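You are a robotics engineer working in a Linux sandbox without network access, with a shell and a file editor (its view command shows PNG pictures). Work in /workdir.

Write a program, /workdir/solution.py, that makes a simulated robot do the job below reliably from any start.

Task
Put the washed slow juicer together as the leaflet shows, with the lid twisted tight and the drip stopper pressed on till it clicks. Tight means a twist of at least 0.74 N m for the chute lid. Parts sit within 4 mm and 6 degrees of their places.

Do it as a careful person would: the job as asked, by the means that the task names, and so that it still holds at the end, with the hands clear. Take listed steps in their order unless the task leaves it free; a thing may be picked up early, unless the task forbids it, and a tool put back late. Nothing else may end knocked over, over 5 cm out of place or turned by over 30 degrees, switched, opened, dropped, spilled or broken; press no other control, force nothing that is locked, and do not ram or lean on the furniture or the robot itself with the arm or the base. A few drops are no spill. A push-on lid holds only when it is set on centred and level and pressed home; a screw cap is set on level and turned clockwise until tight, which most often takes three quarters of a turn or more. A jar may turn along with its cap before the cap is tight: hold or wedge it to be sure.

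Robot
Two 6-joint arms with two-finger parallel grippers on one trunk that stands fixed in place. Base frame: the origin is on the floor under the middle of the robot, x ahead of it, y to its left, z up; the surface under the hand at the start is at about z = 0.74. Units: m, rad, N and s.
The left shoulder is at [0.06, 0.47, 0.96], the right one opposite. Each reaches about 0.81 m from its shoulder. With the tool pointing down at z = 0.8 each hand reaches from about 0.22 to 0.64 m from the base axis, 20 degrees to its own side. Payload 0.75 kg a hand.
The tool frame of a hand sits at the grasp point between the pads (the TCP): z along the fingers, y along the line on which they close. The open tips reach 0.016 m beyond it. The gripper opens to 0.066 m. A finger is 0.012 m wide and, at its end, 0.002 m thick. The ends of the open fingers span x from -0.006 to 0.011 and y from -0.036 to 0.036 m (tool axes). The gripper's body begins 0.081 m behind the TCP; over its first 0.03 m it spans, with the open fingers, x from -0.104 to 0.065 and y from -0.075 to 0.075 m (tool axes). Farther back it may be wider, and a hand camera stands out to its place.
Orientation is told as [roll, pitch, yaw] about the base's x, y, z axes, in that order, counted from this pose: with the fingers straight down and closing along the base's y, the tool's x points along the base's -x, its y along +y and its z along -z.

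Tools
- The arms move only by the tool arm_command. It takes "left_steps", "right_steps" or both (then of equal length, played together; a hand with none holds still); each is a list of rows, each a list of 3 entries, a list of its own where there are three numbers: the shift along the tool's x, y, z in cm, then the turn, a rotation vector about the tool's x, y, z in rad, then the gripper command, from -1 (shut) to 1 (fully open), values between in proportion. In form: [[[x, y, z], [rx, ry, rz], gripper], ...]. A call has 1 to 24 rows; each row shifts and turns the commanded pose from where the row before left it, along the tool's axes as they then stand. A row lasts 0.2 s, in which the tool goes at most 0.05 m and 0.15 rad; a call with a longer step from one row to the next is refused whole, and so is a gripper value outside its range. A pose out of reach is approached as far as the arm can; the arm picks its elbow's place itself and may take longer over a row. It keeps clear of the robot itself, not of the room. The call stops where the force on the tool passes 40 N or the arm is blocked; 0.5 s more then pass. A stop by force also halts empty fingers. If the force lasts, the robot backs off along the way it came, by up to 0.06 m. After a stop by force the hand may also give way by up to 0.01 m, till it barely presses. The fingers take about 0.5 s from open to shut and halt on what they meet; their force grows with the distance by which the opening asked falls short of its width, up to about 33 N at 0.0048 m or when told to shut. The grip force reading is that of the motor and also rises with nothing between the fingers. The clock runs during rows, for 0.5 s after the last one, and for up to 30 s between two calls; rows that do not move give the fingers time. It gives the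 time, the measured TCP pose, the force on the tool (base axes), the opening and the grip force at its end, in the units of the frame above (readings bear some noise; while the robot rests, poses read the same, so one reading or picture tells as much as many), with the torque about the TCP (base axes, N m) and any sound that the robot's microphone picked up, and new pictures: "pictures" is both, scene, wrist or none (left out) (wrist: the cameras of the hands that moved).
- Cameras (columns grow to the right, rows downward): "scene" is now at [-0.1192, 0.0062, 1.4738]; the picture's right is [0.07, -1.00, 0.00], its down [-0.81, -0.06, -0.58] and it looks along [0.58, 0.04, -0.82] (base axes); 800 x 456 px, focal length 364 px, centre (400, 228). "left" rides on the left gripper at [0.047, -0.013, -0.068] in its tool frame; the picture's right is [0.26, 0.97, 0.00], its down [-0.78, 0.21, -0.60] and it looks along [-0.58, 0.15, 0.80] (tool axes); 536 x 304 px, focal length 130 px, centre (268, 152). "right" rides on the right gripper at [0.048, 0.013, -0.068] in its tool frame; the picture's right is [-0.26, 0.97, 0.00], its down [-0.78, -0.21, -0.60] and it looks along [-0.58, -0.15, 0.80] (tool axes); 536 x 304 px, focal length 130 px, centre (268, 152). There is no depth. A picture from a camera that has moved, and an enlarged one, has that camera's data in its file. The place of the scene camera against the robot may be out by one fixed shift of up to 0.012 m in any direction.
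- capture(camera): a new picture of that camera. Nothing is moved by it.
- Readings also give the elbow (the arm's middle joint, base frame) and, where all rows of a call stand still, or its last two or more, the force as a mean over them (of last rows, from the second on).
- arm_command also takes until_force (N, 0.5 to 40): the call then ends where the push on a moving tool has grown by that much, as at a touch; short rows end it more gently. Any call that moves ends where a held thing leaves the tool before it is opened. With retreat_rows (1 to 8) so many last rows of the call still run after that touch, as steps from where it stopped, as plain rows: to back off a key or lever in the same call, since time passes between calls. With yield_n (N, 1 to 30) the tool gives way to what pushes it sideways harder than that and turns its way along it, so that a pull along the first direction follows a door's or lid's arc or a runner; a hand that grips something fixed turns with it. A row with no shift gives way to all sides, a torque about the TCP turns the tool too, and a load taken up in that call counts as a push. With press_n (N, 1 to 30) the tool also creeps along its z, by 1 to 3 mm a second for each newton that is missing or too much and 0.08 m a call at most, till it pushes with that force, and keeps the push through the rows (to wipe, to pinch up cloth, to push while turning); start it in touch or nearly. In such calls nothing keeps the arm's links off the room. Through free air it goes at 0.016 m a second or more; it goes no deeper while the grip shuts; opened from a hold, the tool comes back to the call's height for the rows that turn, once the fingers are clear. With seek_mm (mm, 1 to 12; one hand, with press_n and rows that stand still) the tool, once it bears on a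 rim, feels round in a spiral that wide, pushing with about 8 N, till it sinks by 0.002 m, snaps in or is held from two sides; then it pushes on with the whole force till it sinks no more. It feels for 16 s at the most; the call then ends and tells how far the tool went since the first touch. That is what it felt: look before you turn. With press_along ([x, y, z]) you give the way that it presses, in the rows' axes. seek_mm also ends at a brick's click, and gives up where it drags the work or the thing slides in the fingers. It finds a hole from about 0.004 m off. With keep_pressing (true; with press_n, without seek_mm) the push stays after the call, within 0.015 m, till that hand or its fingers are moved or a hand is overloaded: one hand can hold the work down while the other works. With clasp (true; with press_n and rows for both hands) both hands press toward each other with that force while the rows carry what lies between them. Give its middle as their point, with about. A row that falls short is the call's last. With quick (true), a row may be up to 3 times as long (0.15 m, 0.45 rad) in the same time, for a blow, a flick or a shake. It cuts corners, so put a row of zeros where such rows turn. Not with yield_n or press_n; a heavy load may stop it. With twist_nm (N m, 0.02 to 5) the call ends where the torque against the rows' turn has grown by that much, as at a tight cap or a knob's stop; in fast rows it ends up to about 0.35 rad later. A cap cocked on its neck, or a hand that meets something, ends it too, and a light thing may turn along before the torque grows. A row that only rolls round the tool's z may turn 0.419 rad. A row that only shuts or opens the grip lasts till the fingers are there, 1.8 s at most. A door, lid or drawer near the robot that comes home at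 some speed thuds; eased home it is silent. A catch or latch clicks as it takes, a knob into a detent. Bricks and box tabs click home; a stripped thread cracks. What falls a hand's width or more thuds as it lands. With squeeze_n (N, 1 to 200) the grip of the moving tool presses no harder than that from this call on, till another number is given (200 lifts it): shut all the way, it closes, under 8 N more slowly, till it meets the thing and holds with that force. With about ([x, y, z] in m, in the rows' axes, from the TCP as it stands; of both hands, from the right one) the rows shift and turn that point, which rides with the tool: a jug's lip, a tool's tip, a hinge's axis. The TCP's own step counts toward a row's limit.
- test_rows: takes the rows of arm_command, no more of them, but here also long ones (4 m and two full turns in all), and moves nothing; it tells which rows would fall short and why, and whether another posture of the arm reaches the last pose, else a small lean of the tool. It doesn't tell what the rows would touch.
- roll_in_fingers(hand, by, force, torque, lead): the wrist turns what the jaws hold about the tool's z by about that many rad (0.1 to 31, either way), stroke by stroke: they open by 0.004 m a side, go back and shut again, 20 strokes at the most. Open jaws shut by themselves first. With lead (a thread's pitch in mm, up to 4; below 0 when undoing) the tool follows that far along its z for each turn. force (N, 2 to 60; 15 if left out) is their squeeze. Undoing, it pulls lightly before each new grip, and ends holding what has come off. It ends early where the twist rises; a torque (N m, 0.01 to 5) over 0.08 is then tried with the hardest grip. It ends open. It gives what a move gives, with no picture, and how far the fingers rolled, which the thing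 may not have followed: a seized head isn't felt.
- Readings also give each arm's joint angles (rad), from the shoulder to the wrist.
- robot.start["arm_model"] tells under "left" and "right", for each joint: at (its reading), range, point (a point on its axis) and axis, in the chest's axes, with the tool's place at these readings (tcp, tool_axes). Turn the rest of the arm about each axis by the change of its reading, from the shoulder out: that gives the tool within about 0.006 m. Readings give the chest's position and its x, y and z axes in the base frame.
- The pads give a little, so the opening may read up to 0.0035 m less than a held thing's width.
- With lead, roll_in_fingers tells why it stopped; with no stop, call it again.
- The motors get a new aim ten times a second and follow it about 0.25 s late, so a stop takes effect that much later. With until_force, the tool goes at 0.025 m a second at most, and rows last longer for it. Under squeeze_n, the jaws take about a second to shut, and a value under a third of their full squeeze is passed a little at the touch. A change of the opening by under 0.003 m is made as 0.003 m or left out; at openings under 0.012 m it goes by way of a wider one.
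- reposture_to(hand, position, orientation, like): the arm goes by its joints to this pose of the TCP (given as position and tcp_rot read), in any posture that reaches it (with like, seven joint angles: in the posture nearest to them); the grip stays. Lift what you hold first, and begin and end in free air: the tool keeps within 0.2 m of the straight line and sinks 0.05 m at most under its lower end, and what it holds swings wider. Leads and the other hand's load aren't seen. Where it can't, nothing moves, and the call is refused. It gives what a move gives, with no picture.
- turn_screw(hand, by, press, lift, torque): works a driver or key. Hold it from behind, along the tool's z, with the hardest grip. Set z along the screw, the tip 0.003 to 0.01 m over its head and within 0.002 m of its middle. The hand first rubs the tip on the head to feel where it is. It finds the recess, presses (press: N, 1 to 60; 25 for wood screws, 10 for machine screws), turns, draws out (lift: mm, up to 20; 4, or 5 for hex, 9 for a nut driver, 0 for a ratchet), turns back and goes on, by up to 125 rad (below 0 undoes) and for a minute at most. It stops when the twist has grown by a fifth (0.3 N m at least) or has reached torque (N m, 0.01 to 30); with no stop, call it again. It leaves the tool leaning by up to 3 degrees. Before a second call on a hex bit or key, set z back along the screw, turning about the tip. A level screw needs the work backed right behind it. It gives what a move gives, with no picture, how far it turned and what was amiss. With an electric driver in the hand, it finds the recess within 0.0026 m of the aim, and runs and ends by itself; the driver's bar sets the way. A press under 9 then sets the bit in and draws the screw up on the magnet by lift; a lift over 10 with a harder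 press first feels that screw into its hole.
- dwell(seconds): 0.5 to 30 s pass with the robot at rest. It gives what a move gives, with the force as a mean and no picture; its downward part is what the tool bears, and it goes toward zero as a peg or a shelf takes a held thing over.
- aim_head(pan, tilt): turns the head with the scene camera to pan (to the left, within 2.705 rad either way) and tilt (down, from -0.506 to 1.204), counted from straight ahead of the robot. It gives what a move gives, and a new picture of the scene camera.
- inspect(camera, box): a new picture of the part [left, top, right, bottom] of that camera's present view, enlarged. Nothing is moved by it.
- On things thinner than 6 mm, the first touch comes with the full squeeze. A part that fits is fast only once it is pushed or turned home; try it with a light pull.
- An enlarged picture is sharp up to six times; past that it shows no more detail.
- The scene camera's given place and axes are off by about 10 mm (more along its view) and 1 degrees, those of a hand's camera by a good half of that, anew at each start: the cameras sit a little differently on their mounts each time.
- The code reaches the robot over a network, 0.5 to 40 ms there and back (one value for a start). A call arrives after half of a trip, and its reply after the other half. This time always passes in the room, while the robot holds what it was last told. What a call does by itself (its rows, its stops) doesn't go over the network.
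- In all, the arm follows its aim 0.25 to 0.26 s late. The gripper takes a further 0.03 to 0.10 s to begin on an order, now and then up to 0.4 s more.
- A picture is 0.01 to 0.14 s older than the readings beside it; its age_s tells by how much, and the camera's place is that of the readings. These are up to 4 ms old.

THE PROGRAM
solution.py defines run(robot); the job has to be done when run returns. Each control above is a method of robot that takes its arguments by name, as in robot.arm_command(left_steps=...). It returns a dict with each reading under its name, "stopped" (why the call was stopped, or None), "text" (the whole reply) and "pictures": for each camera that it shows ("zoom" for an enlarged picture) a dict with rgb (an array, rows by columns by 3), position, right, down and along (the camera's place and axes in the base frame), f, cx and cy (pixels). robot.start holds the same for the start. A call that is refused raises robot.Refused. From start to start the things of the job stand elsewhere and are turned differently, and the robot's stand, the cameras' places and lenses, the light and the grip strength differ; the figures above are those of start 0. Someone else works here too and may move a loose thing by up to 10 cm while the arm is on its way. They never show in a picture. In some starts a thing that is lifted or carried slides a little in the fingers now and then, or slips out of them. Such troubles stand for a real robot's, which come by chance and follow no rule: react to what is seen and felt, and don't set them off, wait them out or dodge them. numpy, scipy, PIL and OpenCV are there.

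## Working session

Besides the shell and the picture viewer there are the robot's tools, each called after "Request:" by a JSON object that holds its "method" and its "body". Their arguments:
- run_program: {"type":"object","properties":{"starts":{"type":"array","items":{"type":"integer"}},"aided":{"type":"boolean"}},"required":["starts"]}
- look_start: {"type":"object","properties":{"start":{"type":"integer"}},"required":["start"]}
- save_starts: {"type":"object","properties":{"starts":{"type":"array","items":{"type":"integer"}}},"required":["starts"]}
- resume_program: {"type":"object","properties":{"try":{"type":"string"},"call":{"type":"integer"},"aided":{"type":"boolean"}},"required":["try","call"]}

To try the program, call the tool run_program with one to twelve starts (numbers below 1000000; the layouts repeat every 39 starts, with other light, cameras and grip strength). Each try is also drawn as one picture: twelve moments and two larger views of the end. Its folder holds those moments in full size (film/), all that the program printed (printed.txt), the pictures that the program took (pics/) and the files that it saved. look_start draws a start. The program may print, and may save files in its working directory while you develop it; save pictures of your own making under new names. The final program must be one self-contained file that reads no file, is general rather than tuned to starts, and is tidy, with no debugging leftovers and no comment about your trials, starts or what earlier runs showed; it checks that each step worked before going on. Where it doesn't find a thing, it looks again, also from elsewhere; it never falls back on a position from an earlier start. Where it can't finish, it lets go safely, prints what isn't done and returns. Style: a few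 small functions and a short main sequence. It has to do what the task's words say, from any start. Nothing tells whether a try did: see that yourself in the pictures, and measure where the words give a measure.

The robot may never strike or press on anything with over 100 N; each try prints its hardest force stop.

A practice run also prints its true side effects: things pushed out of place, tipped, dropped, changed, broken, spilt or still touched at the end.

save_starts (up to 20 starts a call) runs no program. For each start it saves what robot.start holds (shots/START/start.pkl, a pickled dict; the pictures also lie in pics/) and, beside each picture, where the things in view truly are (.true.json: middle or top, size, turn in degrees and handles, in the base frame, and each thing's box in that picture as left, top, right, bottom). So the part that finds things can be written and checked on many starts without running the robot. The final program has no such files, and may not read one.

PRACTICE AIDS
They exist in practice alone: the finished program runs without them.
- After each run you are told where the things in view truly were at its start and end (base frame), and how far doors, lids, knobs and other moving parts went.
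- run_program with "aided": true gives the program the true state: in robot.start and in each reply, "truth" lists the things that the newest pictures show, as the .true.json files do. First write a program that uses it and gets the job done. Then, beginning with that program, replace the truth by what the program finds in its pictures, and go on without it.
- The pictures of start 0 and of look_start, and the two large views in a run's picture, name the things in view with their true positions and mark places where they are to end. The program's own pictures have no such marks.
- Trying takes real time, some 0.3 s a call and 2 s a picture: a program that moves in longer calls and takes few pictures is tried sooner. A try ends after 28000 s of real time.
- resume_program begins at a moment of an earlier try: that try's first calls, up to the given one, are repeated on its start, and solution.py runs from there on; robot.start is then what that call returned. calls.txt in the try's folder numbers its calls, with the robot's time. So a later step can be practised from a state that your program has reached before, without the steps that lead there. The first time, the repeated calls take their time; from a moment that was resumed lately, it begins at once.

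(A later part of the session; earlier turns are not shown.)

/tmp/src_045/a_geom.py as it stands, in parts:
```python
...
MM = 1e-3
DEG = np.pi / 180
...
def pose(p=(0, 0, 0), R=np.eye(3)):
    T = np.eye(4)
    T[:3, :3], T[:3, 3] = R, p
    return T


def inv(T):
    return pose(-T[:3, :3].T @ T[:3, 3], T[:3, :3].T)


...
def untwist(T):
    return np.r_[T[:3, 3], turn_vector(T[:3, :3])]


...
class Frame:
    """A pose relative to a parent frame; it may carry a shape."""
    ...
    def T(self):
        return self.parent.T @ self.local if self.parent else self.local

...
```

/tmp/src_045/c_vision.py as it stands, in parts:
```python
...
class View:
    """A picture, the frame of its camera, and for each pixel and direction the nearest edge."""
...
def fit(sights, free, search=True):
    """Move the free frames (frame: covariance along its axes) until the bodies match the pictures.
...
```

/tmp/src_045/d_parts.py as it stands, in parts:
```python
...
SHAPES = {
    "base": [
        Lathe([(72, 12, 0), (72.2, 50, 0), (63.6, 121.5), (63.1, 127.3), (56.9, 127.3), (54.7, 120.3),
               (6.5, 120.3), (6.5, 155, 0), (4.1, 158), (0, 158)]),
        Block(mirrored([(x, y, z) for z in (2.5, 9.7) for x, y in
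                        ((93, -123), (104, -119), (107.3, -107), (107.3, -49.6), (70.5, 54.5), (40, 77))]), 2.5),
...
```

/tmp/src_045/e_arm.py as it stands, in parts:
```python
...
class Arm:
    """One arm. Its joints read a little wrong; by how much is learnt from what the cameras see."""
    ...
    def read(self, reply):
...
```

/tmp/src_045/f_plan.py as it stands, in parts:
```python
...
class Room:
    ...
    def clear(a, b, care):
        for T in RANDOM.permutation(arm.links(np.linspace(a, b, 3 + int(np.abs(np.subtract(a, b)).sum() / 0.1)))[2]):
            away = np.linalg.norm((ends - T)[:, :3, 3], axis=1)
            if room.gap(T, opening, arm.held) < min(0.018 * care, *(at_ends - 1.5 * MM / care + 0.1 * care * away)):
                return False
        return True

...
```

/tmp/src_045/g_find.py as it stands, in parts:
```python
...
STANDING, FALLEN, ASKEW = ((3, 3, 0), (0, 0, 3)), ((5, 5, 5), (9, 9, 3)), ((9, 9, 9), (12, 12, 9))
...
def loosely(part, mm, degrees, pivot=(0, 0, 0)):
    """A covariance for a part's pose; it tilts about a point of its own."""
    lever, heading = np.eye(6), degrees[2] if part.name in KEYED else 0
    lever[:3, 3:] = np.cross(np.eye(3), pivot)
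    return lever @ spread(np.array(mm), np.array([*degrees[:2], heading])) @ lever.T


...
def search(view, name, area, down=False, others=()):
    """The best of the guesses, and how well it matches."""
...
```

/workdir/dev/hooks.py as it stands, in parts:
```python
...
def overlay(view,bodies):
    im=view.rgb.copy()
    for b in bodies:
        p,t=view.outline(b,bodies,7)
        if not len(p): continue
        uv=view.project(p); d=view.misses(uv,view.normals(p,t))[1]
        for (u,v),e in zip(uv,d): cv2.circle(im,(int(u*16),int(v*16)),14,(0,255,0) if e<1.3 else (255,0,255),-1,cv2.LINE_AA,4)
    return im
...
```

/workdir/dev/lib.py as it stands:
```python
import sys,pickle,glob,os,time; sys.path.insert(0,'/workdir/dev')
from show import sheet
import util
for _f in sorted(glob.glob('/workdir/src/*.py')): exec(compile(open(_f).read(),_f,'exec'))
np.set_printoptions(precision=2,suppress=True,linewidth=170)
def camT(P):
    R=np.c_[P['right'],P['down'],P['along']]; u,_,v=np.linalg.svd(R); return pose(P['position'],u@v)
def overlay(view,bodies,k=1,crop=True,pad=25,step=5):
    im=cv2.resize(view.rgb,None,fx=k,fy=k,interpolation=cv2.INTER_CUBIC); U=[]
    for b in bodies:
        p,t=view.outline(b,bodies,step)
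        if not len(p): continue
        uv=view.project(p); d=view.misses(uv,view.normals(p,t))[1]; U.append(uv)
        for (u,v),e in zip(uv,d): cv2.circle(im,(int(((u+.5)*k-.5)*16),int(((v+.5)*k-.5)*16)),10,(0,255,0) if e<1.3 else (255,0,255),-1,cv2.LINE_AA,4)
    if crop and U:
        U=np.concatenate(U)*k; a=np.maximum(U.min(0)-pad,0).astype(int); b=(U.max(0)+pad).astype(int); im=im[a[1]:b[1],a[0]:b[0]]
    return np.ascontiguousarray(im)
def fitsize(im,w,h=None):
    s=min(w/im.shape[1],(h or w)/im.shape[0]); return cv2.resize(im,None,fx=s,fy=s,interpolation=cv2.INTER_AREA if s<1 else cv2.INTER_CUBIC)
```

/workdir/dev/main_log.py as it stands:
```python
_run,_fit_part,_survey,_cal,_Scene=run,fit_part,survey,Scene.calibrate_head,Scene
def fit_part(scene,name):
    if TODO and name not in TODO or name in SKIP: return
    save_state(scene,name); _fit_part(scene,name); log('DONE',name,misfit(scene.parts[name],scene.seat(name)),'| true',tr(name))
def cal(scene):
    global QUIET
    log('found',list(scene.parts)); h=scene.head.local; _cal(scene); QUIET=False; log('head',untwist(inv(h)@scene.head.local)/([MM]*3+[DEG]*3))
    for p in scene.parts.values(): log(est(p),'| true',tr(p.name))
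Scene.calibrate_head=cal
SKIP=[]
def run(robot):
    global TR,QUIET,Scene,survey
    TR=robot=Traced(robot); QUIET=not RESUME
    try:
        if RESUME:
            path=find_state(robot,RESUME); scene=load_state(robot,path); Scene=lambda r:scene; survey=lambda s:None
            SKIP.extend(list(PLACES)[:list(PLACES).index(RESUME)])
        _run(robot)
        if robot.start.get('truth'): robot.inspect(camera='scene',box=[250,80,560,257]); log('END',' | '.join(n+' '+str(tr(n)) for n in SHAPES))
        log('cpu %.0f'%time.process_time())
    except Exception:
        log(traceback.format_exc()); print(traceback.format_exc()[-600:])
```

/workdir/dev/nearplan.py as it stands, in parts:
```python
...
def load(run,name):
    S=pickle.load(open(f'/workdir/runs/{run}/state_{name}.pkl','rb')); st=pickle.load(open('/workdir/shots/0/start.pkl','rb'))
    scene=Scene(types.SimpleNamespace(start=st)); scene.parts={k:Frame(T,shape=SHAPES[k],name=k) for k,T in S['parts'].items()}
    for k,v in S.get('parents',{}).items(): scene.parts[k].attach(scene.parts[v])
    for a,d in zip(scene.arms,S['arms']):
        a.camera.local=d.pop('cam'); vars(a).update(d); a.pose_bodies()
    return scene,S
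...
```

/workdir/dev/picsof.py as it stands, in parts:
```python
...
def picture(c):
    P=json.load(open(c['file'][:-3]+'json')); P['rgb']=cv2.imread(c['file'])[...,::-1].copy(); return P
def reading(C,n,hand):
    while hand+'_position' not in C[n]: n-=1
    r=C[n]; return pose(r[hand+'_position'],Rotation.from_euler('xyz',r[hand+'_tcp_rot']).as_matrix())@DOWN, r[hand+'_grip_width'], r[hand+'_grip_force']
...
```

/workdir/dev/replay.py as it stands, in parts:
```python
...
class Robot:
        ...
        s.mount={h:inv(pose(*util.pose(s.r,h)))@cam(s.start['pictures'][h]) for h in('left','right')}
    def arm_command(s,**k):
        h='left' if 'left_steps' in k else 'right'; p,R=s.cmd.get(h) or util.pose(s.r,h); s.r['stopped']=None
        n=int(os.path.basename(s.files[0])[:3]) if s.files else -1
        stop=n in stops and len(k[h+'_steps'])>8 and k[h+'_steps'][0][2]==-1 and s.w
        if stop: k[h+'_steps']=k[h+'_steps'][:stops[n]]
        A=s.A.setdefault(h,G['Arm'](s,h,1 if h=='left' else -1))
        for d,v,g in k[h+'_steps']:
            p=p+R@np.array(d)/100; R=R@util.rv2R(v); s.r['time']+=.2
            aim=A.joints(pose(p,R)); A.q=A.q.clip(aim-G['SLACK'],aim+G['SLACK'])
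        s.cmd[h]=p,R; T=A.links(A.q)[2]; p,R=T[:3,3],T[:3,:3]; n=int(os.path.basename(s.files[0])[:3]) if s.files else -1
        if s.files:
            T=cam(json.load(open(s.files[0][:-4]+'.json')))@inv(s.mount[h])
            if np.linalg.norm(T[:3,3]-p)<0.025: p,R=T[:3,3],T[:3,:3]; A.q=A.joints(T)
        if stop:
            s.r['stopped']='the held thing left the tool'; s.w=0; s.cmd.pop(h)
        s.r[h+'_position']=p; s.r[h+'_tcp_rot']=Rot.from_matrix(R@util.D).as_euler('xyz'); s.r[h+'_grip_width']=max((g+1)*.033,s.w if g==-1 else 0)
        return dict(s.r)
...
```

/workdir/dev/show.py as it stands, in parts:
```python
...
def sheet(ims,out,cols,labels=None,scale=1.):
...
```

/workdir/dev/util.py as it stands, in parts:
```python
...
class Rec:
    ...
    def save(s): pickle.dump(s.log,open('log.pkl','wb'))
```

View /workdir/view/sheet.jpg

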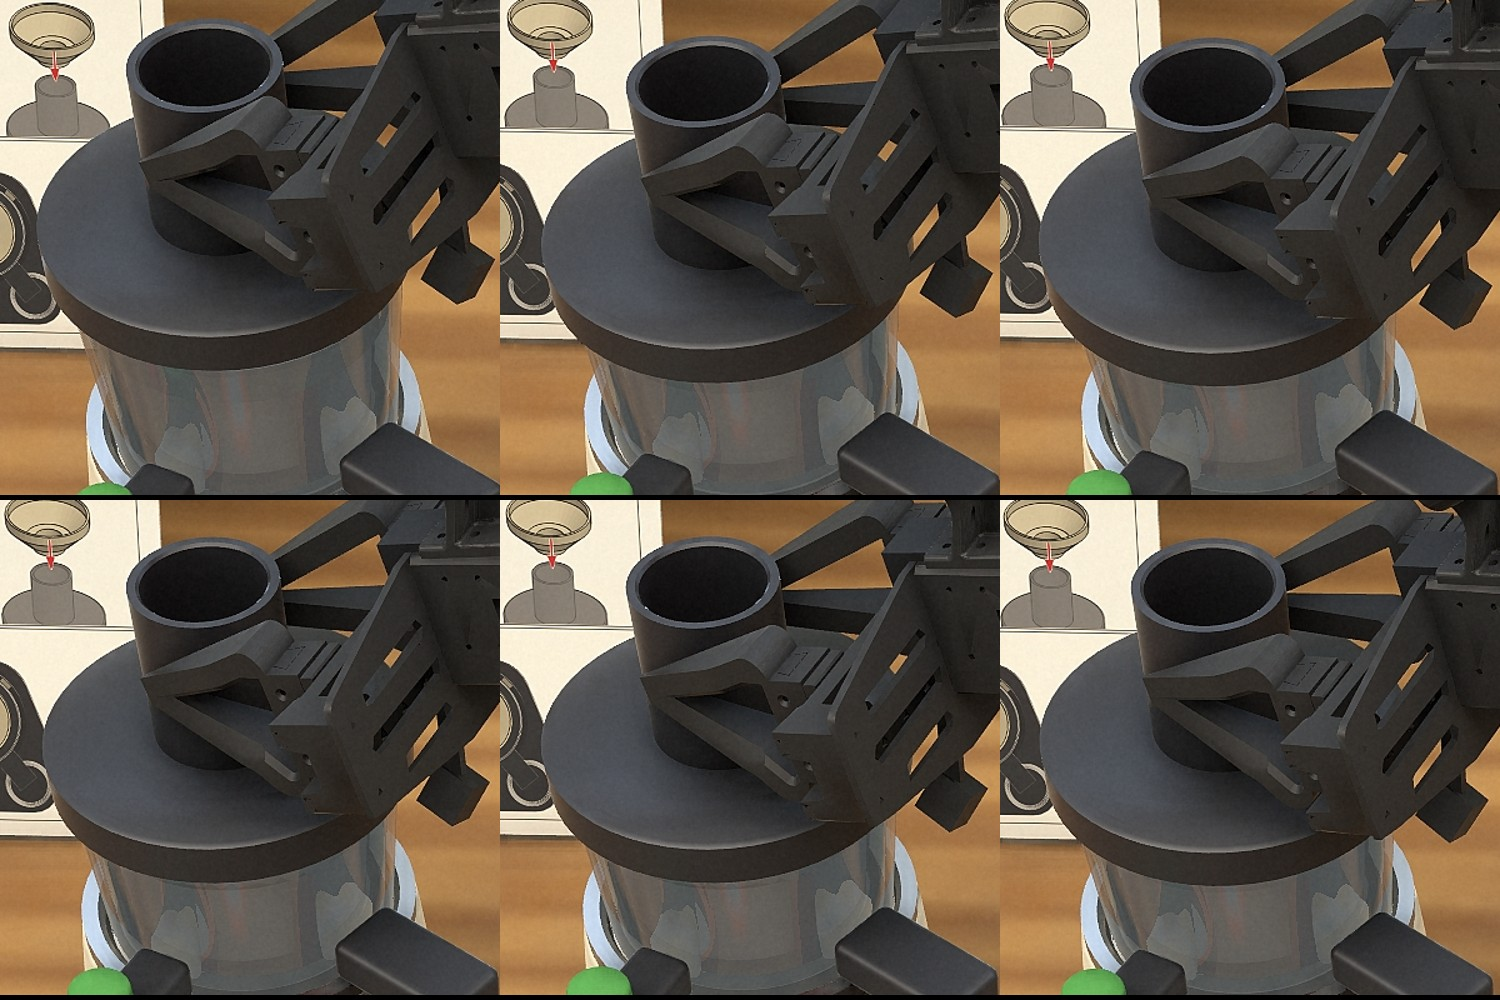

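```bash
cd /workdir; cat /tmp/rep30.txt; ls /tmp/replay_045_start30 | tail -3; tail -5 /tmp/replay_045_start30/log.txt | cut -c1-200; ps aux | grep replay | head -3
```

```text
log.txt
raw.txt
5 6s found ['stopper', 'hopper', 'beaker', 'lid', 'pusher', 'base', 'cage', 'pot', 'auger', 'basket', 'seal', 'sieve', 'drum']
agent    15982  0.0  0.0   7696  3280 ?        S    07:32   0:00 timeout 900 python3 dev/replay.py 045_start30
agent    16098  0.0  0.0   4320  2672 ?        S    07:32   0:00 grep replay
```

```bash
cd /workdir; python3 - <<'E'
from PIL import Image, ImageDraw
import glob,json,numpy as np
ids=[31,32,33,34,35,36,37,38,156]
im=Image.new('RGB',(1500,1200))
for i,n in enumerate(ids):
    fs=sorted(glob.glob(f'runs/045_start{n}/pics/*_zoom.png'))
    # last close head picture of the base
    f=[f for f in fs if json.load(open(f[:-3]+'json'))['position'][2]>1.4 and json.load(open(f[:-3]+'json'))['f']>800][-1]
    p=Image.open(f).convert('RGB'); g=Image.open(sorted(glob.glob(f'runs/045_start{n}/film/*.png'))[-1]).convert('RGB')
    w,h=g.size; g=g.crop((w*.28,h*.15,w*.72,h*.75)).resize((500,390),Image.LANCZOS); im.paste(g,(i%3*500,i//3*400)); ImageDraw.Draw(im).text((i%3*500+3,i//3*400+3),str(n),fill=(255,255,0))
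im.save('view/sheet.jpg',quality=90)
E
```

```text
(no output)
```

View /workdir/view/sheet.jpg

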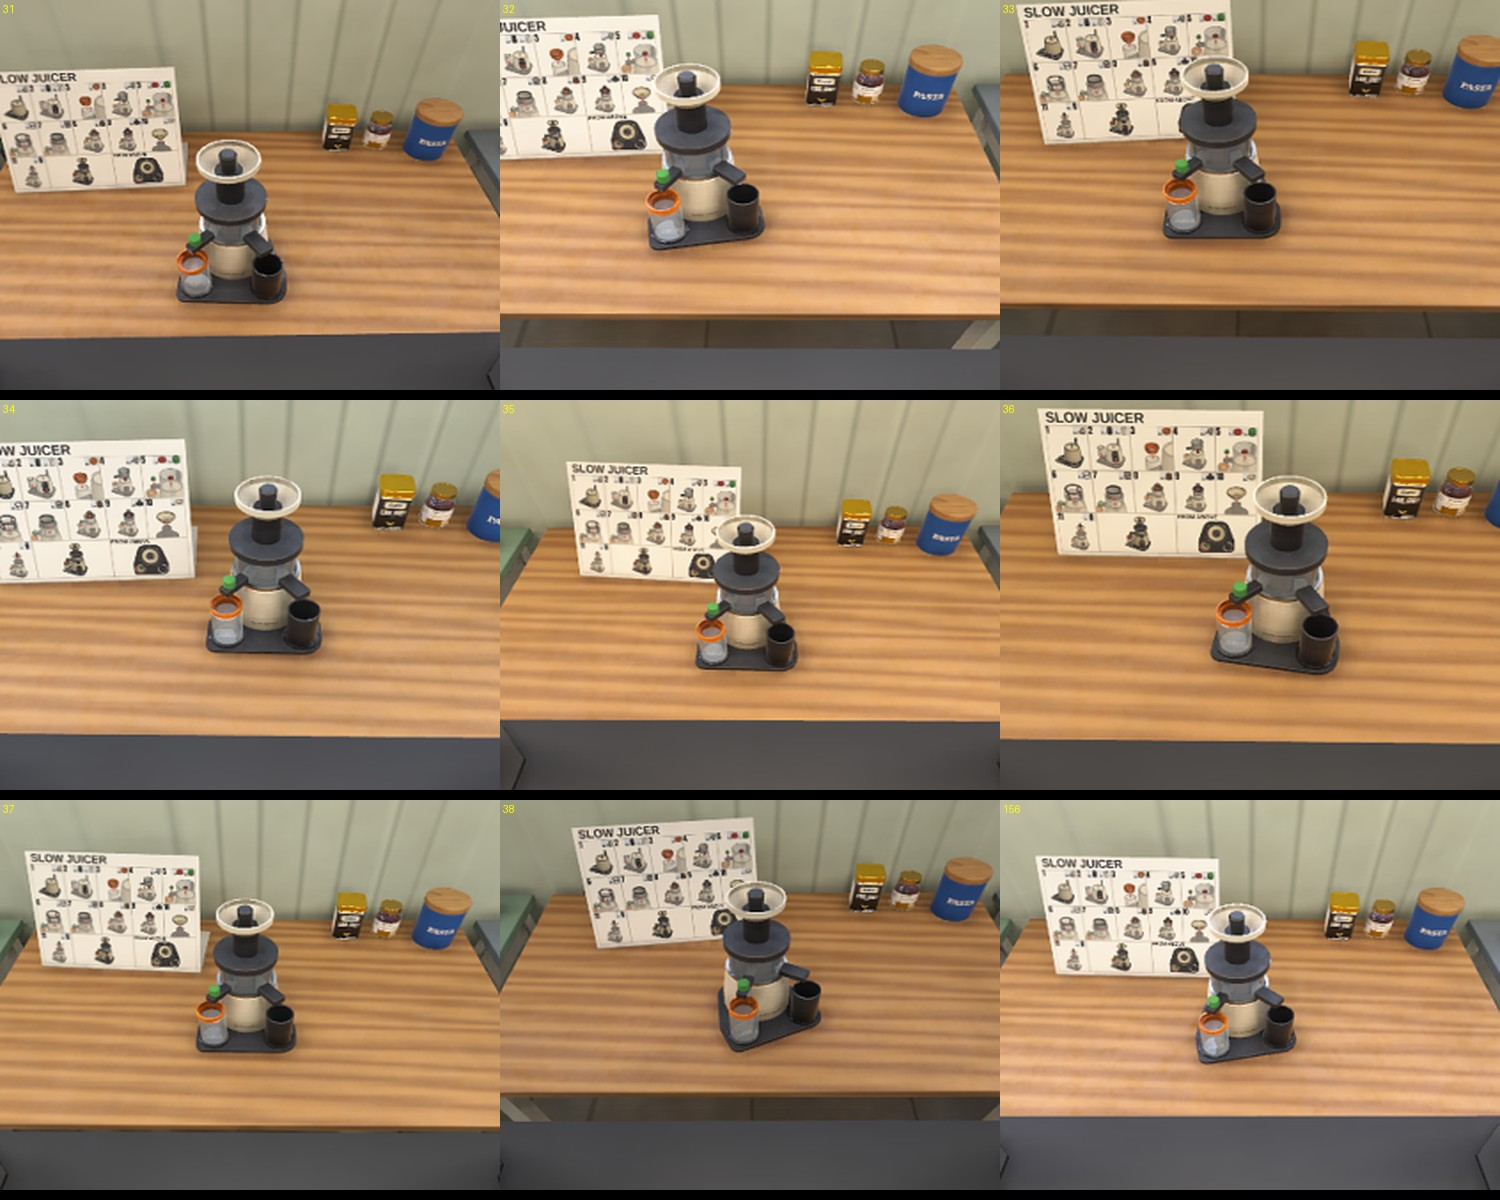

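```bash
cd /workdir
cp /tmp/final_045.py dev/final_045.py; cat src/b_shape.py | sed -n 1,147p; sleep 100; tail -2 /tmp/replay_045_start30/log.txt | cut -c1-200; cat /tmp/rep30.txt
```

```text
# ---------------------------------------------------------------- shapes

class Lathe:
    """A turned surface. Profile in mm as r, z; a third entry marks a corner that shows only in outline."""

    def __init__(self, profile, at=(0, 0), shown=True, clear=False):
        self.rz = np.array([v[:2] for v in profile], float) * MM
        self.sharp = [len(v) == 2 for v in profile]
        self.at, self.shown, self.clear = np.r_[at, 0] * MM, shown, clear

    @functools.cache
    def surface(self, spacing):
        stops = [np.linspace(a, b, 1 + int(np.linalg.norm(b - a) / spacing), endpoint=False)
                 for a, b in zip(self.rz, self.rz[1:])]
        return np.concatenate([ring(r, z, spacing) for r, z in np.concatenate(stops + [self.rz[-1:]])]) + self.at

    def edges(self, eye, spacing):
        """Points and tangents of the rims and of the outlines as seen from eye."""
        eye = eye - self.at
        points, tangents = [], []
        if not self.shown:
            return points, tangents
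        slopes = np.diff(self.rz, axis=0)
        for k, (r, z) in enumerate(self.rz):
            rim = ring(r, z, spacing)
            if r and not self.sharp[k]:
                outward = (rim[:, :2] @ eye[:2]) / r - r
                facing = [dz * outward > dr * (eye[2] - z) for dr, dz in slopes[max(k - 1, 0):k + 1]]
                rim = rim[facing[0] != facing[-1]]
            if r:
                points.append(rim), tangents.append(unit(np.cross(UP, rim)))
        for (r0, z0), (r1, z1) in zip(self.rz, self.rz[1:]):
            if abs(z1 - z0) < 2 * spacing:
                continue
            cosine = (r0 + (r1 - r0) * (eye[2] - z0) / (z1 - z0)) / (math.hypot(*eye[:2]) + 1e-9)
            if abs(cosine) < 1:
                for a in math.atan2(eye[1], eye[0]) + np.array([1, -1]) * math.acos(cosine):
                    p, t = line_points(*apply(spin(Z, a), [(r0, 0, z0), (r1, 0, z1)]), spacing)
                    points.append(p), tangents.append(t)
        return [p + self.at for p in points], tangents

    def hides(self, eye, points):
        """Which points lie behind this surface."""
        if self.clear:
            return np.zeros(len(points), bool)
        x = (points - self.at)[:, None]
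        d = unit(eye - points)[:, None]
        (r0, z0), (dr, dz) = self.rz[:-1].T, np.diff(self.rz, axis=0).T
        k0, k1 = r0 * dz + dr * (x[..., 2] - z0), dr * d[..., 2]
        a = dz ** 2 * (d[..., :2] ** 2).sum(-1) - k1 ** 2
        b = dz ** 2 * (d * x)[..., :2].sum(-1) - k0 * k1
        square = b * b - a * (dz ** 2 * (x[..., :2] ** 2).sum(-1) - k0 ** 2)
        hidden = np.zeros(len(points), bool)
        for sign in (1, -1):
            t = (-b + sign * np.sqrt(np.maximum(square, 0))) / (a + 1e-30)
            hit = x + t[..., None] * d
            r, z = np.hypot(hit[..., 0], hit[..., 1]) - r0, hit[..., 2] - z0
            s = (r * dr + z * dz) / (dr * dr + dz * dz)
            on = np.hypot(r - s * dr, z - s * dz) < 0.02 * MM
            hidden |= (on & (s >= 0) & (s <= 1) & (t > 0.8 * MM)).any(1)
        return hidden


class Block:
    """A convex body: its corners in mm, grown all round by a radius. Only its outline counts as an edge."""

    def __init__(self, corners, radius=0, shown=True, clear=False):
        self.corners, self.radius = np.array(corners, float) * MM, radius * MM
        self.shown, self.clear = shown, clear
        hull = ConvexHull(self.corners)
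        self.planes, self.faces = hull.equations, self.corners[hull.simplices]
        self.sides = np.unique(self.planes.round(6), axis=0)
        self.middle = (self.corners.min(0) + self.corners.max(0)) / 2
        self.size = np.linalg.norm(self.corners - self.middle, axis=1).max()
        self.seams = np.array([(a, b, *np.delete(hull.simplices[a], k))
                               for a, row in enumerate(hull.neighbors) for k, b in enumerate(row) if a < b])

    @functools.cache
    def surface(self, spacing):
        points = []
        for (a, b, c), plane in zip(self.faces, self.planes):
            n = 1 + int(max(np.linalg.norm([b - a, c - b, a - c], axis=1)) / spacing)
            i, j = np.tril_indices(n + 1)
            points.append(a + np.outer(i / n, b - a) + np.outer(j / n, c - b) + self.radius * plane[:3])
        points = np.concatenate(points)
        return points[np.unique(np.rint(points / spacing), axis=0, return_index=True)[1]]

    def distance(self, points):
        return (self.sides[:, :3] @ points.T + self.sides[:, 3:]).max(0) - self.radius

    def edges(self, eye, spacing):
        facing = self.planes @ np.r_[eye, 1] > 0
        points, tangents = [], []
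        for a, b, i, j in self.seams if self.shown else ():
            if facing[a] != facing[b] and np.linalg.norm(self.corners[i] - self.corners[j]) > spacing:
                p, t = line_points(self.corners[i], self.corners[j], spacing)
                out = unit(np.cross(t[0], p[0] - eye))
                points.append(p + out * self.radius * np.sign(out @ (p[0] - self.corners.mean(0))))
                tangents.append(t)
        return points, tangents

    def hides(self, eye, points):
        if self.clear:
            return np.zeros(len(points), bool)
        out = points @ self.planes[:, :3].T + self.planes[:, 3] + 0.3 * MM - 0.7 * self.radius
        rate = (eye - points) @ self.planes[:, :3].T + 1e-12
        t = -out / rate
        return np.where(rate < 0, t, 0).max(1).clip(0) < np.where(rate > 0, t, 1).min(1).clip(None, 1)


class Squashed:
    """A hollow rubber piece as it looks between fingers that close along a direction."""

    def __init__(self, piece, across):
        self.piece, self.surface = piece, piece.surface
        self.stretch = np.eye(3) - 0.095 * np.outer(across, across)
        self.back = np.linalg.inv(self.stretch)

    def edges(self, eye, spacing):
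        points, tangents = self.piece.edges(eye @ self.back, spacing)
        return [p @ self.stretch for p in points], [unit(t @ self.stretch) for t in tangents]

    def hides(self, eye, points):
        return self.piece.hides(eye @ self.back, points @ self.back)


def ring(r, z, spacing):
    a = np.linspace(0, 2 * np.pi, max(12, int(2 * np.pi * r / spacing)), endpoint=False)
    return np.c_[r * np.cos(a), r * np.sin(a), np.full(len(a), z)]


def line_points(a, b, spacing):
    n = max(2, int(np.linalg.norm(b - a) / spacing))
    return a + np.outer((np.arange(n) + 0.5) / n, b - a), np.tile(unit(b - a), (n, 1))


def box(x, y, z):
    return [(a, b, c) for a in x for b in y for c in z]


def spoke(angle, corners):
    """Corners given along x, turned to point at this many degrees."""
    return apply(spin(Z, angle * DEG), corners)


def mirrored(corners):
    return [(s * x, y, z) for x, y, z in corners for s in (1, -1)]
101 42s - confirm False pot 479.8 42.8 z0.0 t0.0 y0 0.2s
101 42s - find pot None | true None 1.3s
```

```bash
cd /workdir; ps aux | grep replay.py | head -2 | cut -c1-120; grep -v "per view" /tmp/replay_045_start30/log.txt | cut -c1-210 | sed -n 18,90p; head -110 runs/045_start30/calls.txt | tr '\n' ';' | sed 's/arm_command/A/g; s/inspect/I/g' | cut -c1-2000
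```

```text
agent    16158  0.0  0.0   4324  2652 ?        S    07:35   0:00 grep replay.py
24 8s    picture 029
25 8s mount left [ 2.   6.5  4.3 -0.1  0.4 -0.5]
25 8s    picture 030
27 8s   fit 0.78 stop:0.60 base:0.79 cage:0.84 pot:0.35 bask:0.81 seal:0.90 siev:0.80 drum:0.54 f:0.98 | hand [-2.5  3.8  2.6 -2.8  0.3  2.6] 0.6s
27 8s   fit 0.78 stop:0.60 base:0.79 cage:0.84 pot:0.35 bask:0.81 seal:0.90 siev:0.80 drum:0.54 f:0.98 | hand [-2.5  3.8  2.6 -2.8  0.3  2.6] 0.5s
28 10s   travel l miss 1
28 10s    picture 034
30 12s   travel r miss 3
30 12s    picture 036
31 12s mount right [  3.1   0.6 -22.6   0.3   0.1  -0.2]
31 12s    picture 037
33 12s   fit 0.77 hopp:0.59 beak:0.48 lid:0.88 push:0.82 pot:0.88 auge:0.82 siev:0.68 f:0.98 | hand [ 0.  -0.1  1.5 -1.9  1.4  1.4] 0.4s
33 12s   fit 0.78 hopp:0.60 beak:0.52 lid:0.88 push:0.82 pot:0.88 auge:0.82 siev:0.70 f:0.96 | hand [-0.  -0.3  1.7 -2.   1.4  1.4] 0.4s
34 14s   travel r miss 1
34 14s STATE pot {'arm_command': '6:0s', 'aim_head': '1:0s', 'inspectscene': '21:0s', 'inspectleft': '3:0s', 'inspectright': '3:0s'} cpu 40 mem 221964
34 14s - clear_hands  0.0s
37 14s   fit 0.92 base:0.92 | base [ 0.1  0.1  0.   0.  -0.  -0. ] 0.2s
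37 14s - take_stock pot misfit [176.7 -12.2   0. ] | true None | base base 514.3 123.9 z0.0 t0.0 y-78 true None 1.7s
37 14s PLAN pot left lean 10 flip 0 pinch 0 cost 0.7 drop 0 0.2s
37 14s - plan_part  0.2s
38 18s   travel l miss 8
38 18s    picture 047
40 18s   fit 0.85 beak:0.53 push:0.70 pot:0.89 f:0.75 | hand [ 5.3 -5.4  1.6 -0.4  0.2 -0. ] pot [ 0.1 -0.  -0.  -0.  -0.  -0. ] 0.4s
40 18s    picture 049
42 18s   fit 0.86 beak:0.64 push:0.77 pot:0.90 f:0.78 | hand [-0.2 -0.1 -0.   0.  -0.1 -0. ] pot [-0.1 -0.  -0.  -0.  -0.  -0. ] 0.3s
43 18s   glide l x1 miss [-0.9 -1.8  3.5] 0.3deg F [ 0.7 -0.3  0.4] Mz 0.03 w66.0
43 18s    picture 052
45 18s   fit 0.83 beak:0.21 push:0.72 pot:0.89 f:1.00 | hand [ 0.   0.4 -0.1 -0.   0.   0.1] pot [-0.1 -0.   0.  -0.  -0.  -0. ] 0.4s
46 19s   glide l x1 miss [  1.   -2.3 -29.4] 1.0deg F [ 0.7 -0.3  0.4] Mz 0.03 w66.0
50 20s   trim l x4 miss [-1.8  5.8 -1. ] 1.4deg F [ 0.7 -0.3  0.4] Mz 0.03 w66.0
51 21s - grasp w55.4 g0.1 0.0s
52 21s   glide l x1 miss [ 2.8 -8.  11.5] 1.6deg F [ 0.7 -0.3  0.4] Mz 0.03 w55.4
52 21s    picture 063
54 21s   fit 0.87 beak:0.52 push:0.95 pot:0.92 auge:0.65 f:0.45 | hand [-0.  -0.3 -0.4  0.1  0.   0. ] pot [ 1.9 -6.9  3.9 -1.1 -0.2 -0. ] 0.4s
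54 21s - pick_up  3.5s
55 25s   travel l miss 3
55 25s    picture 067
57 25s   fit 0.86 beak:0.62 lid:0.95 base:0.79 pot:0.97 f:0.93 f:0.15 | hand [-0.4 -0.3 -1.5 -0.1 -0.2 -0.3] pot [-0.1  0.  -0.   0.   0.1 -0. ] 0.5s
57 25s - line_up pot (24, 0, 5) misfit [ 0.7 21.5  0.8] 1.0s
58 26s   glide l x1 miss [-1.1  1.  -3.1] 0.3deg F [ 0.7 -0.3  0.4] Mz 0.03 w55.4
58 26s    picture 070
60 26s   fit 0.86 beak:0.74 lid:0.80 base:0.78 pot:0.97 f:0.89 f:0.10 | hand [ 0.   0.2  0.1 -0.  -0.1 -0. ] pot [ 0.  0.  0.  0. -0.  0.] 0.5s
64 26s   trim l x4 miss [ 0.  -0.3  9. ] 0.2deg F [ 0.7 -0.3  0.4] Mz 0.03 w55.4
64 26s    picture 080
66 26s   fit 0.86 lid:0.30 base:0.79 pot:0.95 f:0.88 | hand [-0.  -0.2 -0.3 -0.1  0.1 -0.1] pot [-0.1  0.2  0.   0.1  0.1  0. ] 0.5s
67 27s   glide l x1 miss [-4.2  8.4 -8.8] 3.0deg F [ 0.7 -0.3  0.4] Mz 0.03 w55.4
71 28s   trim l x4 miss [-2.9  5.1 -3.8] 2.0deg F [ 0.7 -0.3  0.4] Mz 0.03 w55.4
71 28s    picture 086
73 28s   fit 0.40 lid:0.00 base:0.56 pot:0.19 beak:0.93 f:0.07 f:0.00 | hand [ 0.2  0.6  0.2 -0.2  0.   0.1] pot [-0.4 -0.5 -0.1 -0.6  0.2  0. ] 0.5s
73 28s   fit 0.58 lid:0.00 base:0.67 pot:0.45 beak:0.93 f:0.42 | hand [ 6.6  6.7  4.5 -2.   0.4  0.4] pot [-0.5 -0.6  0.1 -0.6  0.3  0. ] 0.5s
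73 28s   fit 0.58 lid:0.00 base:0.68 pot:0.47 beak:0.93 f:0.10 f:0.00 | hand [ 6.7  3.1  6.1 -1.   0.9  0.3] pot [ 2.3  4.7  1.3  1.4  0.  -0. ] 0.5s
73 28s   fit 0.60 lid:0.00 base:0.68 pot:0.51 beak:0.93 f:0.12 f:0.00 | hand [ 6.2  4.5  3.4 -1.1  1.7  0.2] pot [ 3.2 -1.3 -2.9 -1.1 -1.2 -0. ] 0.6s
73 28s    picture 090
73 28s TROUBLE in line_up AssertionError ('out of step at', '/workdir/runs/045_start30/pics/090_zoom.png')
74 29s    picture 091
74 29s TROUBLE in put_aside AssertionError ('out of step at', '/workdir/runs/045_start30/pics/091_zoom.png')
75 29s    picture 092
75 29s TROUBLE in put_aside AssertionError ('out of step at', '/workdir/runs/045_start30/pics/092_zoom.png')
76 29s    picture 093
76 29s TROUBLE in put_aside AssertionError ('out of step at', '/workdir/runs/045_start30/pics/093_zoom.png')
77 30s    picture 094
77 30s TROUBLE in put_aside AssertionError ('out of step at', '/workdir/runs/045_start30/pics/094_zoom.png')
78 30s    picture 095
78 30s TROUBLE in put_aside AssertionError ('out of step at', '/workdir/runs/045_start30/pics/095_zoom.png')
79 31s    picture 098
81 31s   fit 0.11 beak:0.13 lid:0.35 base:0.09 pot:0.05 | hand [-0.8  0.5  7.  -0.2 -0.5  0.8] pot [-1.2 -0.5  0.1 -0.5  1.1 -0. ] 0.5s
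81 31s   fit 0.15 beak:0.17 base:0.08 pot:0.16 f:0.00 | hand [24.8  5.5 19.6 -2.   3.8 -0. ] pot [0.8 0.1 0.3 0.2 0.5 0. ] 0.6s
81 31s   fit 0.17 beak:0.13 lid:0.38 base:0.09 pot:0.32 f:0.00 | hand [-5.1 -1.3  3.3  0.7 -0.6 -1. ] pot [-10.    9.1   4.    8.   12.3  -0. ] 0.5s
81 31s   fit 0.14 beak:0.14 lid:0.40 base:0.05 pot:0.16 f:0.00 | hand [ 5.7  4.2 -2.   0.2  0.7 -0.5] pot [-5.5  3.6 -2.8  1.6  4.6 -0. ] 0.6s
82 32s   glide l x1 miss [-1.   2.1 -2.5] 1.7deg F [ 0.7 -0.3  0.4] Mz 0.03 w55.4
83 35s   travel l miss 5
83 35s    picture 100
85 35s   fit 0.16 beak:0.17 pot:0.16 f:0.03 | hand [-4.2  2.8 -4.7 -0.6 -1.   0.2] pot [0.8 0.5 0.2 0.4 0.5 0. ] 0.3s
1 3.0 s A;2 6.8 s A;3 7.9 s aim_head;4 8.0 s I;5 8.0 s I;6 27.4 s I;7 27.5 s I;8 27.7 s I;9 27.9 s I;10 28.2 s I;11 28.4 s I;12 28.6 s I;13 28.9 s I;14 29.0 s I;15 29.2 s I;16 29.4 s I;17 29.6 s I;18 29.8 s I;19 35.1 s I;20 36.5 s I;21 37.0 s I;22 38.3 s I;23 38.9 s I;24 41.9 s A;25 41.9 s I;26 44.4 s I;27 44.6 s I;28 48.9 s A;29 48.9 s I;30 51.9 s A;31 51.9 s I;32 54.5 s I;33 54.7 s I;34 58.5 s A;35 58.5 s I;36 58.5 s I;37 60.0 s I;38 66.0 s A;39 66.0 s I;40 66.2 s I;41 67.1 s I;42 67.3 s I;43 69.1 s A;44 69.1 s I;45 69.3 s I;46 71.0 s A;47 71.8 s A;48 72.5 s A;49 73.3 s A;50 74.0 s A;51 75.2 s A;52 76.5 s A;53 76.5 s I;54 76.8 s I;55 82.3 s A;56 82.3 s I;57 82.5 s I;58 84.2 s A;59 84.3 s I;60 84.5 s I;61 86.5 s A;62 87.2 s A;63 88.0 s A;64 88.8 s A;65 89.5 s A;66 90.4 s A;67 91.2 s A;68 91.2 s I;69 91.4 s I;70 93.0 s A;71 94.1 s A;72 95.6 s A;73 95.7 s I;74 95.9 s I;75 101.8 s A;76 101.9 s I;77 101.9 s I;78 103.2 s I;79 104.0 s I;80 104.0 s I;81 105.5 s I;82 112.0 s A;83 112.0 s I;84 112.2 s I;85 113.7 s I;86 113.8 s I;87 116.9 s A;88 117.7 s A;89 118.4 s A;90 119.2 s A;91 119.9 s A;92 121.0 s A;93 122.4 s A;94 122.4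 s I;95 122.6 s I;96 128.4 s A;97 128.4 s I;98 128.6 s I;99 131.7 s A;100 131.7 s I;101 131.9 s I;102 134.4 s A;103 135.1 s A;104 135.8 s A;105 136.6 s A;106 136.6 s I;107 136.8 s I;108 140.1 s A;109 140.8 s A;110 141.6 s A;
```

```bash
cd /workdir; export OMP_NUM_THREADS=1 OPENBLAS_NUM_THREADS=1; pkill -f replay.py; cp /tmp/replay_045_start30/state_pot.pkl /tmp/s30.pkl; cat > dev/lid30.py <<'E'
from picsof import *
S=pickle.load(open('/tmp/s30.pkl','rb')); P='/workdir/runs/045_start30/pics/%03d_zoom.png'
pic=lambda n:picture(dict(file=P%n))
head=Frame(S['head']); base=Frame(S['parts']['base'],shape=SHAPES['base'],name='base')
drum=Frame(pose((0,0,.1213)),base,shape=SHAPES['drum'],name='drum')
for n in (627,):
    v=View(pic(n),head); print(fit([(v,[base,drum])],{base:loosely(base,*STANDING),drum:loosely(drum,(.7,.7,.4),(.7,.7,2))})[:2], untwist(drum.local)/([MM]*3+[DEG]*3))
seat=drum.T@pose((0,0,.067)); ims=[]
st=pickle.load(open('/workdir/shots/30/start.pkl','rb'))
A=Arm(__import__('types').SimpleNamespace(start=st),'right',-1); given=A.camera.local; cal=S['arms'][1]['cam']
for n in (507,510,513,516,526,529,535,541,553,556,563,575,578,585,594,597,610,614):
    lid=Frame(seat@pose((0,0,.015)),shape=SHAPES['lid'],name='lid'); v=View(pic(n),head)
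    for _ in range(2): sh,met,_=fit([(v,[lid])],{lid:loosely(lid,(6,6,12),(3,3,0))})
    a=untwist(inv(seat)@lid.T)/([MM]*3+[DEG]*3)
    W=pic(n-1); reading=camT(W)@inv(given)
    print(n,'%.2f'%met,'head only',a[:5],' tcp read',reading[:3,3]*1e3, 'z',reading[:3,2],flush=True)
    if n in(516,526,610): ims.append(fitsize(overlay(v,[lid,drum]),500))
H=max(i.shape[0] for i in ims); ims=[np.pad(i,((0,H-i.shape[0]),(0,502-i.shape[1]),(0,0))) for i in ims]
w=[fitsize(pic(n)['rgb'],502) for n in(515,525,609)]
cv2.imwrite('/workdir/view/sheet.jpg',np.vstack([np.hstack(ims),np.hstack(w)])[...,::-1])
E
cd dev; python3 lid30.py
```

```text
(defaultdict(<class 'float'>, {<lib.Frame object at 0x7fa8c5324f50>: np.float64(0.5146627565982405), <lib.Frame object at 0x7fa8c5325090>: np.float64(0.6178343949044586)}), np.float64(0.5568083261058109)) [  0.51   1.   121.57  -0.18   0.03  -0.11]
507 0.65 head only [-5.54 -1.61  0.55 -3.24  3.67]  tcp read [592.75 -88.03 818.21] z [ 0.44  0.81 -0.38]
510 0.79 head only [-0.45 -4.63 21.27 -0.47 -1.67]  tcp read [ 521.93  132.96 1004.57] z [ 0.37  0.85 -0.37]
513 0.78 head only [ 1.29  2.13 37.44  0.43  0.38]  tcp read [ 528.56  130.53 1020.6 ] z [ 0.39  0.86 -0.33]
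516 0.79 head only [-0.96  0.02 15.24  0.6   0.1 ]  tcp read [525.47 132.55 998.42] z [ 0.38  0.86 -0.34]
526 0.78 head only [-0.52 -0.67  4.96 -0.73 -0.97]  tcp read [525.54 132.82 987.84] z [ 0.38  0.86 -0.34]
529 0.77 head only [ 0.44 -0.98 10.81 -0.08 -0.19]  tcp read [525.07 131.22 993.73] z [ 0.39  0.86 -0.32]
535 0.77 head only [-1.67 -2.   13.35  0.49  0.61]  tcp read [523.16 132.18 995.57] z [ 0.38  0.87 -0.31]
541 0.78 head only [-0.1  -0.56 15.    0.69  0.38]  tcp read [524.48 131.02 997.49] z [ 0.39  0.87 -0.31]
553 0.76 head only [-0.69 -0.82  4.28  0.77  0.77]  tcp read [524.15 131.2  986.  ] z [ 0.38  0.87 -0.3 ]
556 0.78 head only [ 1.66  1.81 20.68  0.38  0.13]  tcp read [ 527.76  130.17 1003.17] z [ 0.39  0.87 -0.31]
563 0.78 head only [ 0.02  1.75 19.33  0.46  0.87]  tcp read [ 527.66  131.05 1001.42] z [ 0.38  0.87 -0.3 ]
575 0.77 head only [ 0.39  0.02  2.71 -0.86 -1.13]  tcp read [525.97 132.32 985.26] z [ 0.39  0.87 -0.31]
578 0.75 head only [-0.96  0.38  8.34 -0.44 -0.32]  tcp read [525.8  132.86 989.84] z [ 0.39  0.87 -0.3 ]
585 0.77 head only [-2.56  0.66 15.28  0.65  0.07]  tcp read [525.02 133.8  997.61] z [ 0.4   0.87 -0.28]
594 0.74 head only [-0.52  0.47  2.58 -0.45 -0.89]  tcp read [525.55 132.8  984.57] z [ 0.39  0.87 -0.29]
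597 0.75 head only [ 2.24 -0.41 14.43  0.05 -0.49]  tcp read [525.02 129.62 996.07] z [ 0.39  0.88 -0.27]
610 0.72 head only [-0.07  0.3   3.91  0.74  0.81]  tcp read [524.44 130.5  984.87] z [ 0.4   0.88 -0.25]
614 0.75 head only [-0.82  0.27 34.56  0.37  0.46]  tcp read [ 525.38  131.45 1016.19] z [ 0.4   0.88 -0.26]
```

View /workdir/view/sheet.jpg

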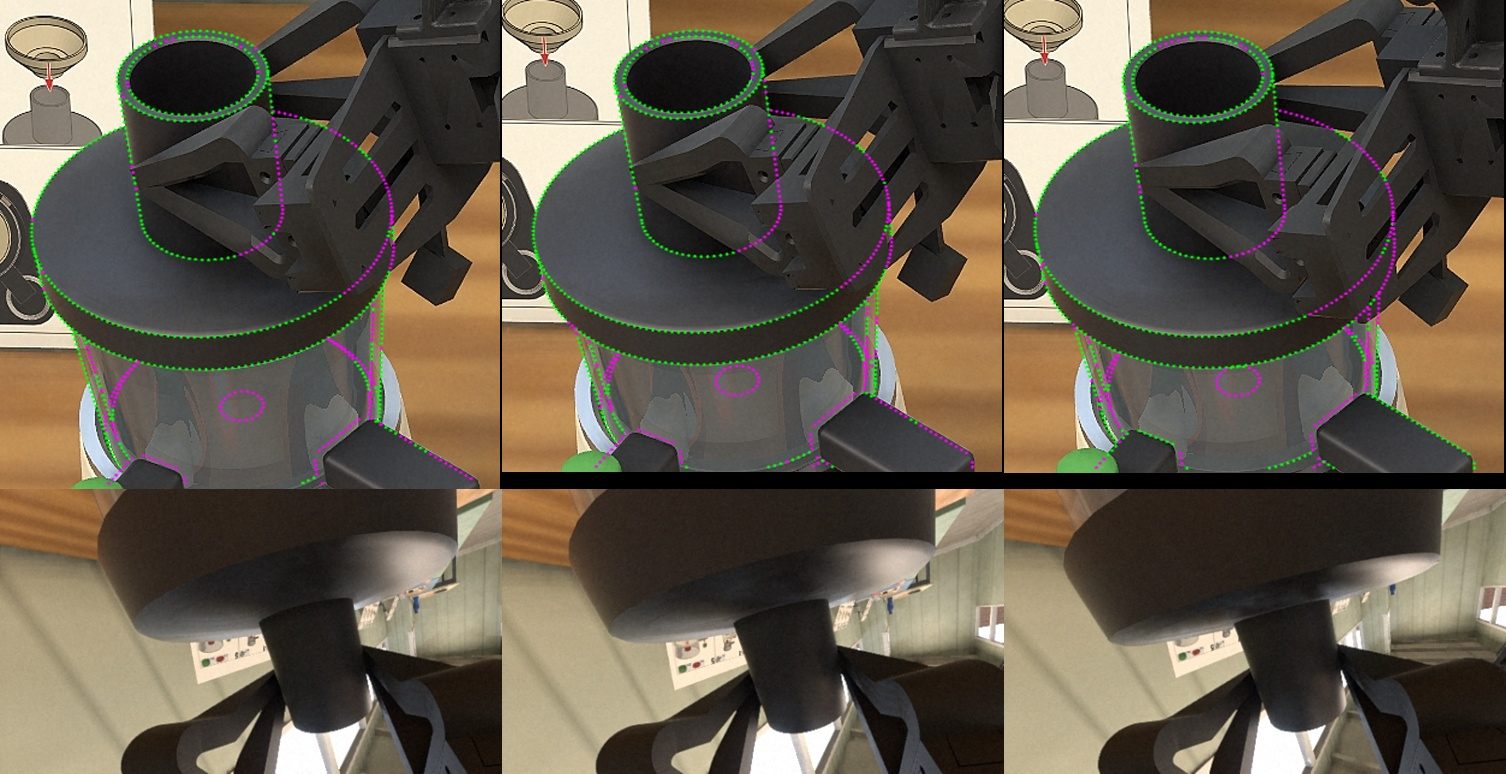

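```bash
cd /workdir; grep -h "take_stock lid" runs/0[234]*/log.txt | awk '{print}' | grep -o "misfit \[[^]]*\] | true [^|]*" | awk '{gsub(/[\[\]]/,""); if ($2<6) print}' | sort -k3 -n | awk '{print $3,$9}' | tr '\n' ';' | cut -c1-2500; echo; python3 - <<'E'
import glob,re,collections
cnt=collections.defaultdict(list)
for f in sorted(glob.glob('/workdir/runs/0[234]*/log.txt')):
    L=open(f).read().split('\n'); n=collections.Counter(); last=None
    for l in L:
        m=re.search(r'- line_up (\w+) \(([\d., ]+)\)',l)
        if m: n[m.group(1),m.group(2)]+=1; last=m.group(1),m.group(2)
        if ('- set_down' in l or 'TROUBLE in set_down' in l) and last:
            cnt[last[0]].append(n[last]); n.clear(); last=None
for k,v in cnt.items(): print(k,sorted(collections.Counter(v).items()))
E
```

```text
-0.9 z188..263;-0.8 z188..263;-0.7 z188..263;-0.7 z188..263;-0.7 z188..263;-0.7 z188..263;-0.6 z188..263;-0.6 z188..263;-0.6 z188..263;-0.6 z188..263;-0.6 z188..263;-0.6 z188..263;-0.6 z188..263;-0.5 z188..263;-0.5 z188..263;-0.5 z188..263;-0.5 z188..263;-0.4 z188..263;-0.4 z188..263;-0.4 z188..263;-0.4 z188..263;-0.4 z188..263;-0.3 z188..263;-0.3 z188..263;-0.3 z188..263;-0.3 z188..263;-0.3 z188..263;-0.3 z188..263;-0.3 z188..263;-0.3 z188..263;-0.3 z188..263;-0.3 z188..263;-0.3 z188..263;-0.3 z188..263;-0.2 z188..263;-0.2 z188..263;-0.2 z188..263;-0.2 z188..263;-0.2 z188..263;-0.2 z188..263;-0.1 z188..263;-0.1 z188..263;-0.1 z188..263;-0.1 z188..263;-0.1 z188..263;-0.1 z188..263;-0.1 z188..263;-0.1 z188..263;-0.1 z188..263;-0.1 z188..263;-0.1 z188..263;-0. z188..263;-0. z188..263;-0. z188..263;-0. z298..401;-0. z188..263;-0. z188..263;-0. z188..263;-0. z188..263;-0. z188..263;-0. z188..263;-0. z188..263;0. z188..263;0. z188..263;0. z294..386;0. z188..263;0. z188..263;0. z188..263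;0. z188..263;0. z188..263;0. z188..263;0.1 z188..263;0.1 z188..263;0.2 z188..263;0.2 z188..263;0.3 z188..263;0.4 z188..263;0.4 z188..263;0.4 z188..263;0.4 z188..263;0.4 z188..263;1.2 z190..265;1.2 z190..265;1.2 z190..265;1.2 z190..265;1.2 z190..265;1.2 z190..265;1.3 z190..265;1.3 z190..265;1.3 z190..265;1.3 z190..265;1.3 z190..265;1.3 z190..265;1.3 z190..265;1.4 z190..265;1.4 z190..265;1.4 z190..265;1.5 z190..265;1.5 z190..265;1.5 z190..265;1.5 z190..265;1.5 z190..265;1.5 z190..265;1.5 z190..265;1.5 z190..265;1.5 z190..265;1.5 z190..265;1.5 z190..265;1.6 z190..265;1.6 z190..265;1.6 z190..265;1.6 z190..265;1.6 z190..265;1.6 z190..265;1.6 z190..265;1.6 z190..265;1.6 z190..265;1.6 z190..265;1.6 z190..265;1.6 z190..265;1.6 z190..265;1.6 z190..265;1.6 z190..265;1.6 z190..265;1.6 z190..265;1.7 z190..265;1.7 z190..265;1.7 z190..265;1.7 z190..265;1.7 z190..265;1.7 z190..265;1.7 z190..265;1.7 z190..265;1.8 z190..265;1.8 z190..265;1.8 z190..265;1.8 z190..265;1.8 z190..265;1.8 z190..265;1.9 z190..265;1.9 z190..265;1.9 z190..265;1.9 z190..265;1.9 z190..265;1.9 z190..265;2. z190..265;2. z190..265;2. z190..265;2. z190..265;2.1 z190..265;2.1 z190..265;2.2 z190..265;2.2 z190..265;2.2 z190..265;2.3 z190..265;

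pot [(1, 84), (2, 1)]
beaker [(1, 84), (2, 1)]
sieve [(1, 81), (5, 3)]
drum [(1, 78), (2, 1)]
stopper [(1, 74), (3, 1), (5, 1)]
seal [(1, 80), (2, 1), (5, 1)]
cage [(1, 67), (2, 1)]
basket [(1, 71), (2, 1)]
auger [(1, 63), (2, 2), (3, 2)]
lid [(1, 71), (2, 2)]
hopper [(1, 62), (2, 3), (4, 1)]
pusher [(1, 62)]
```

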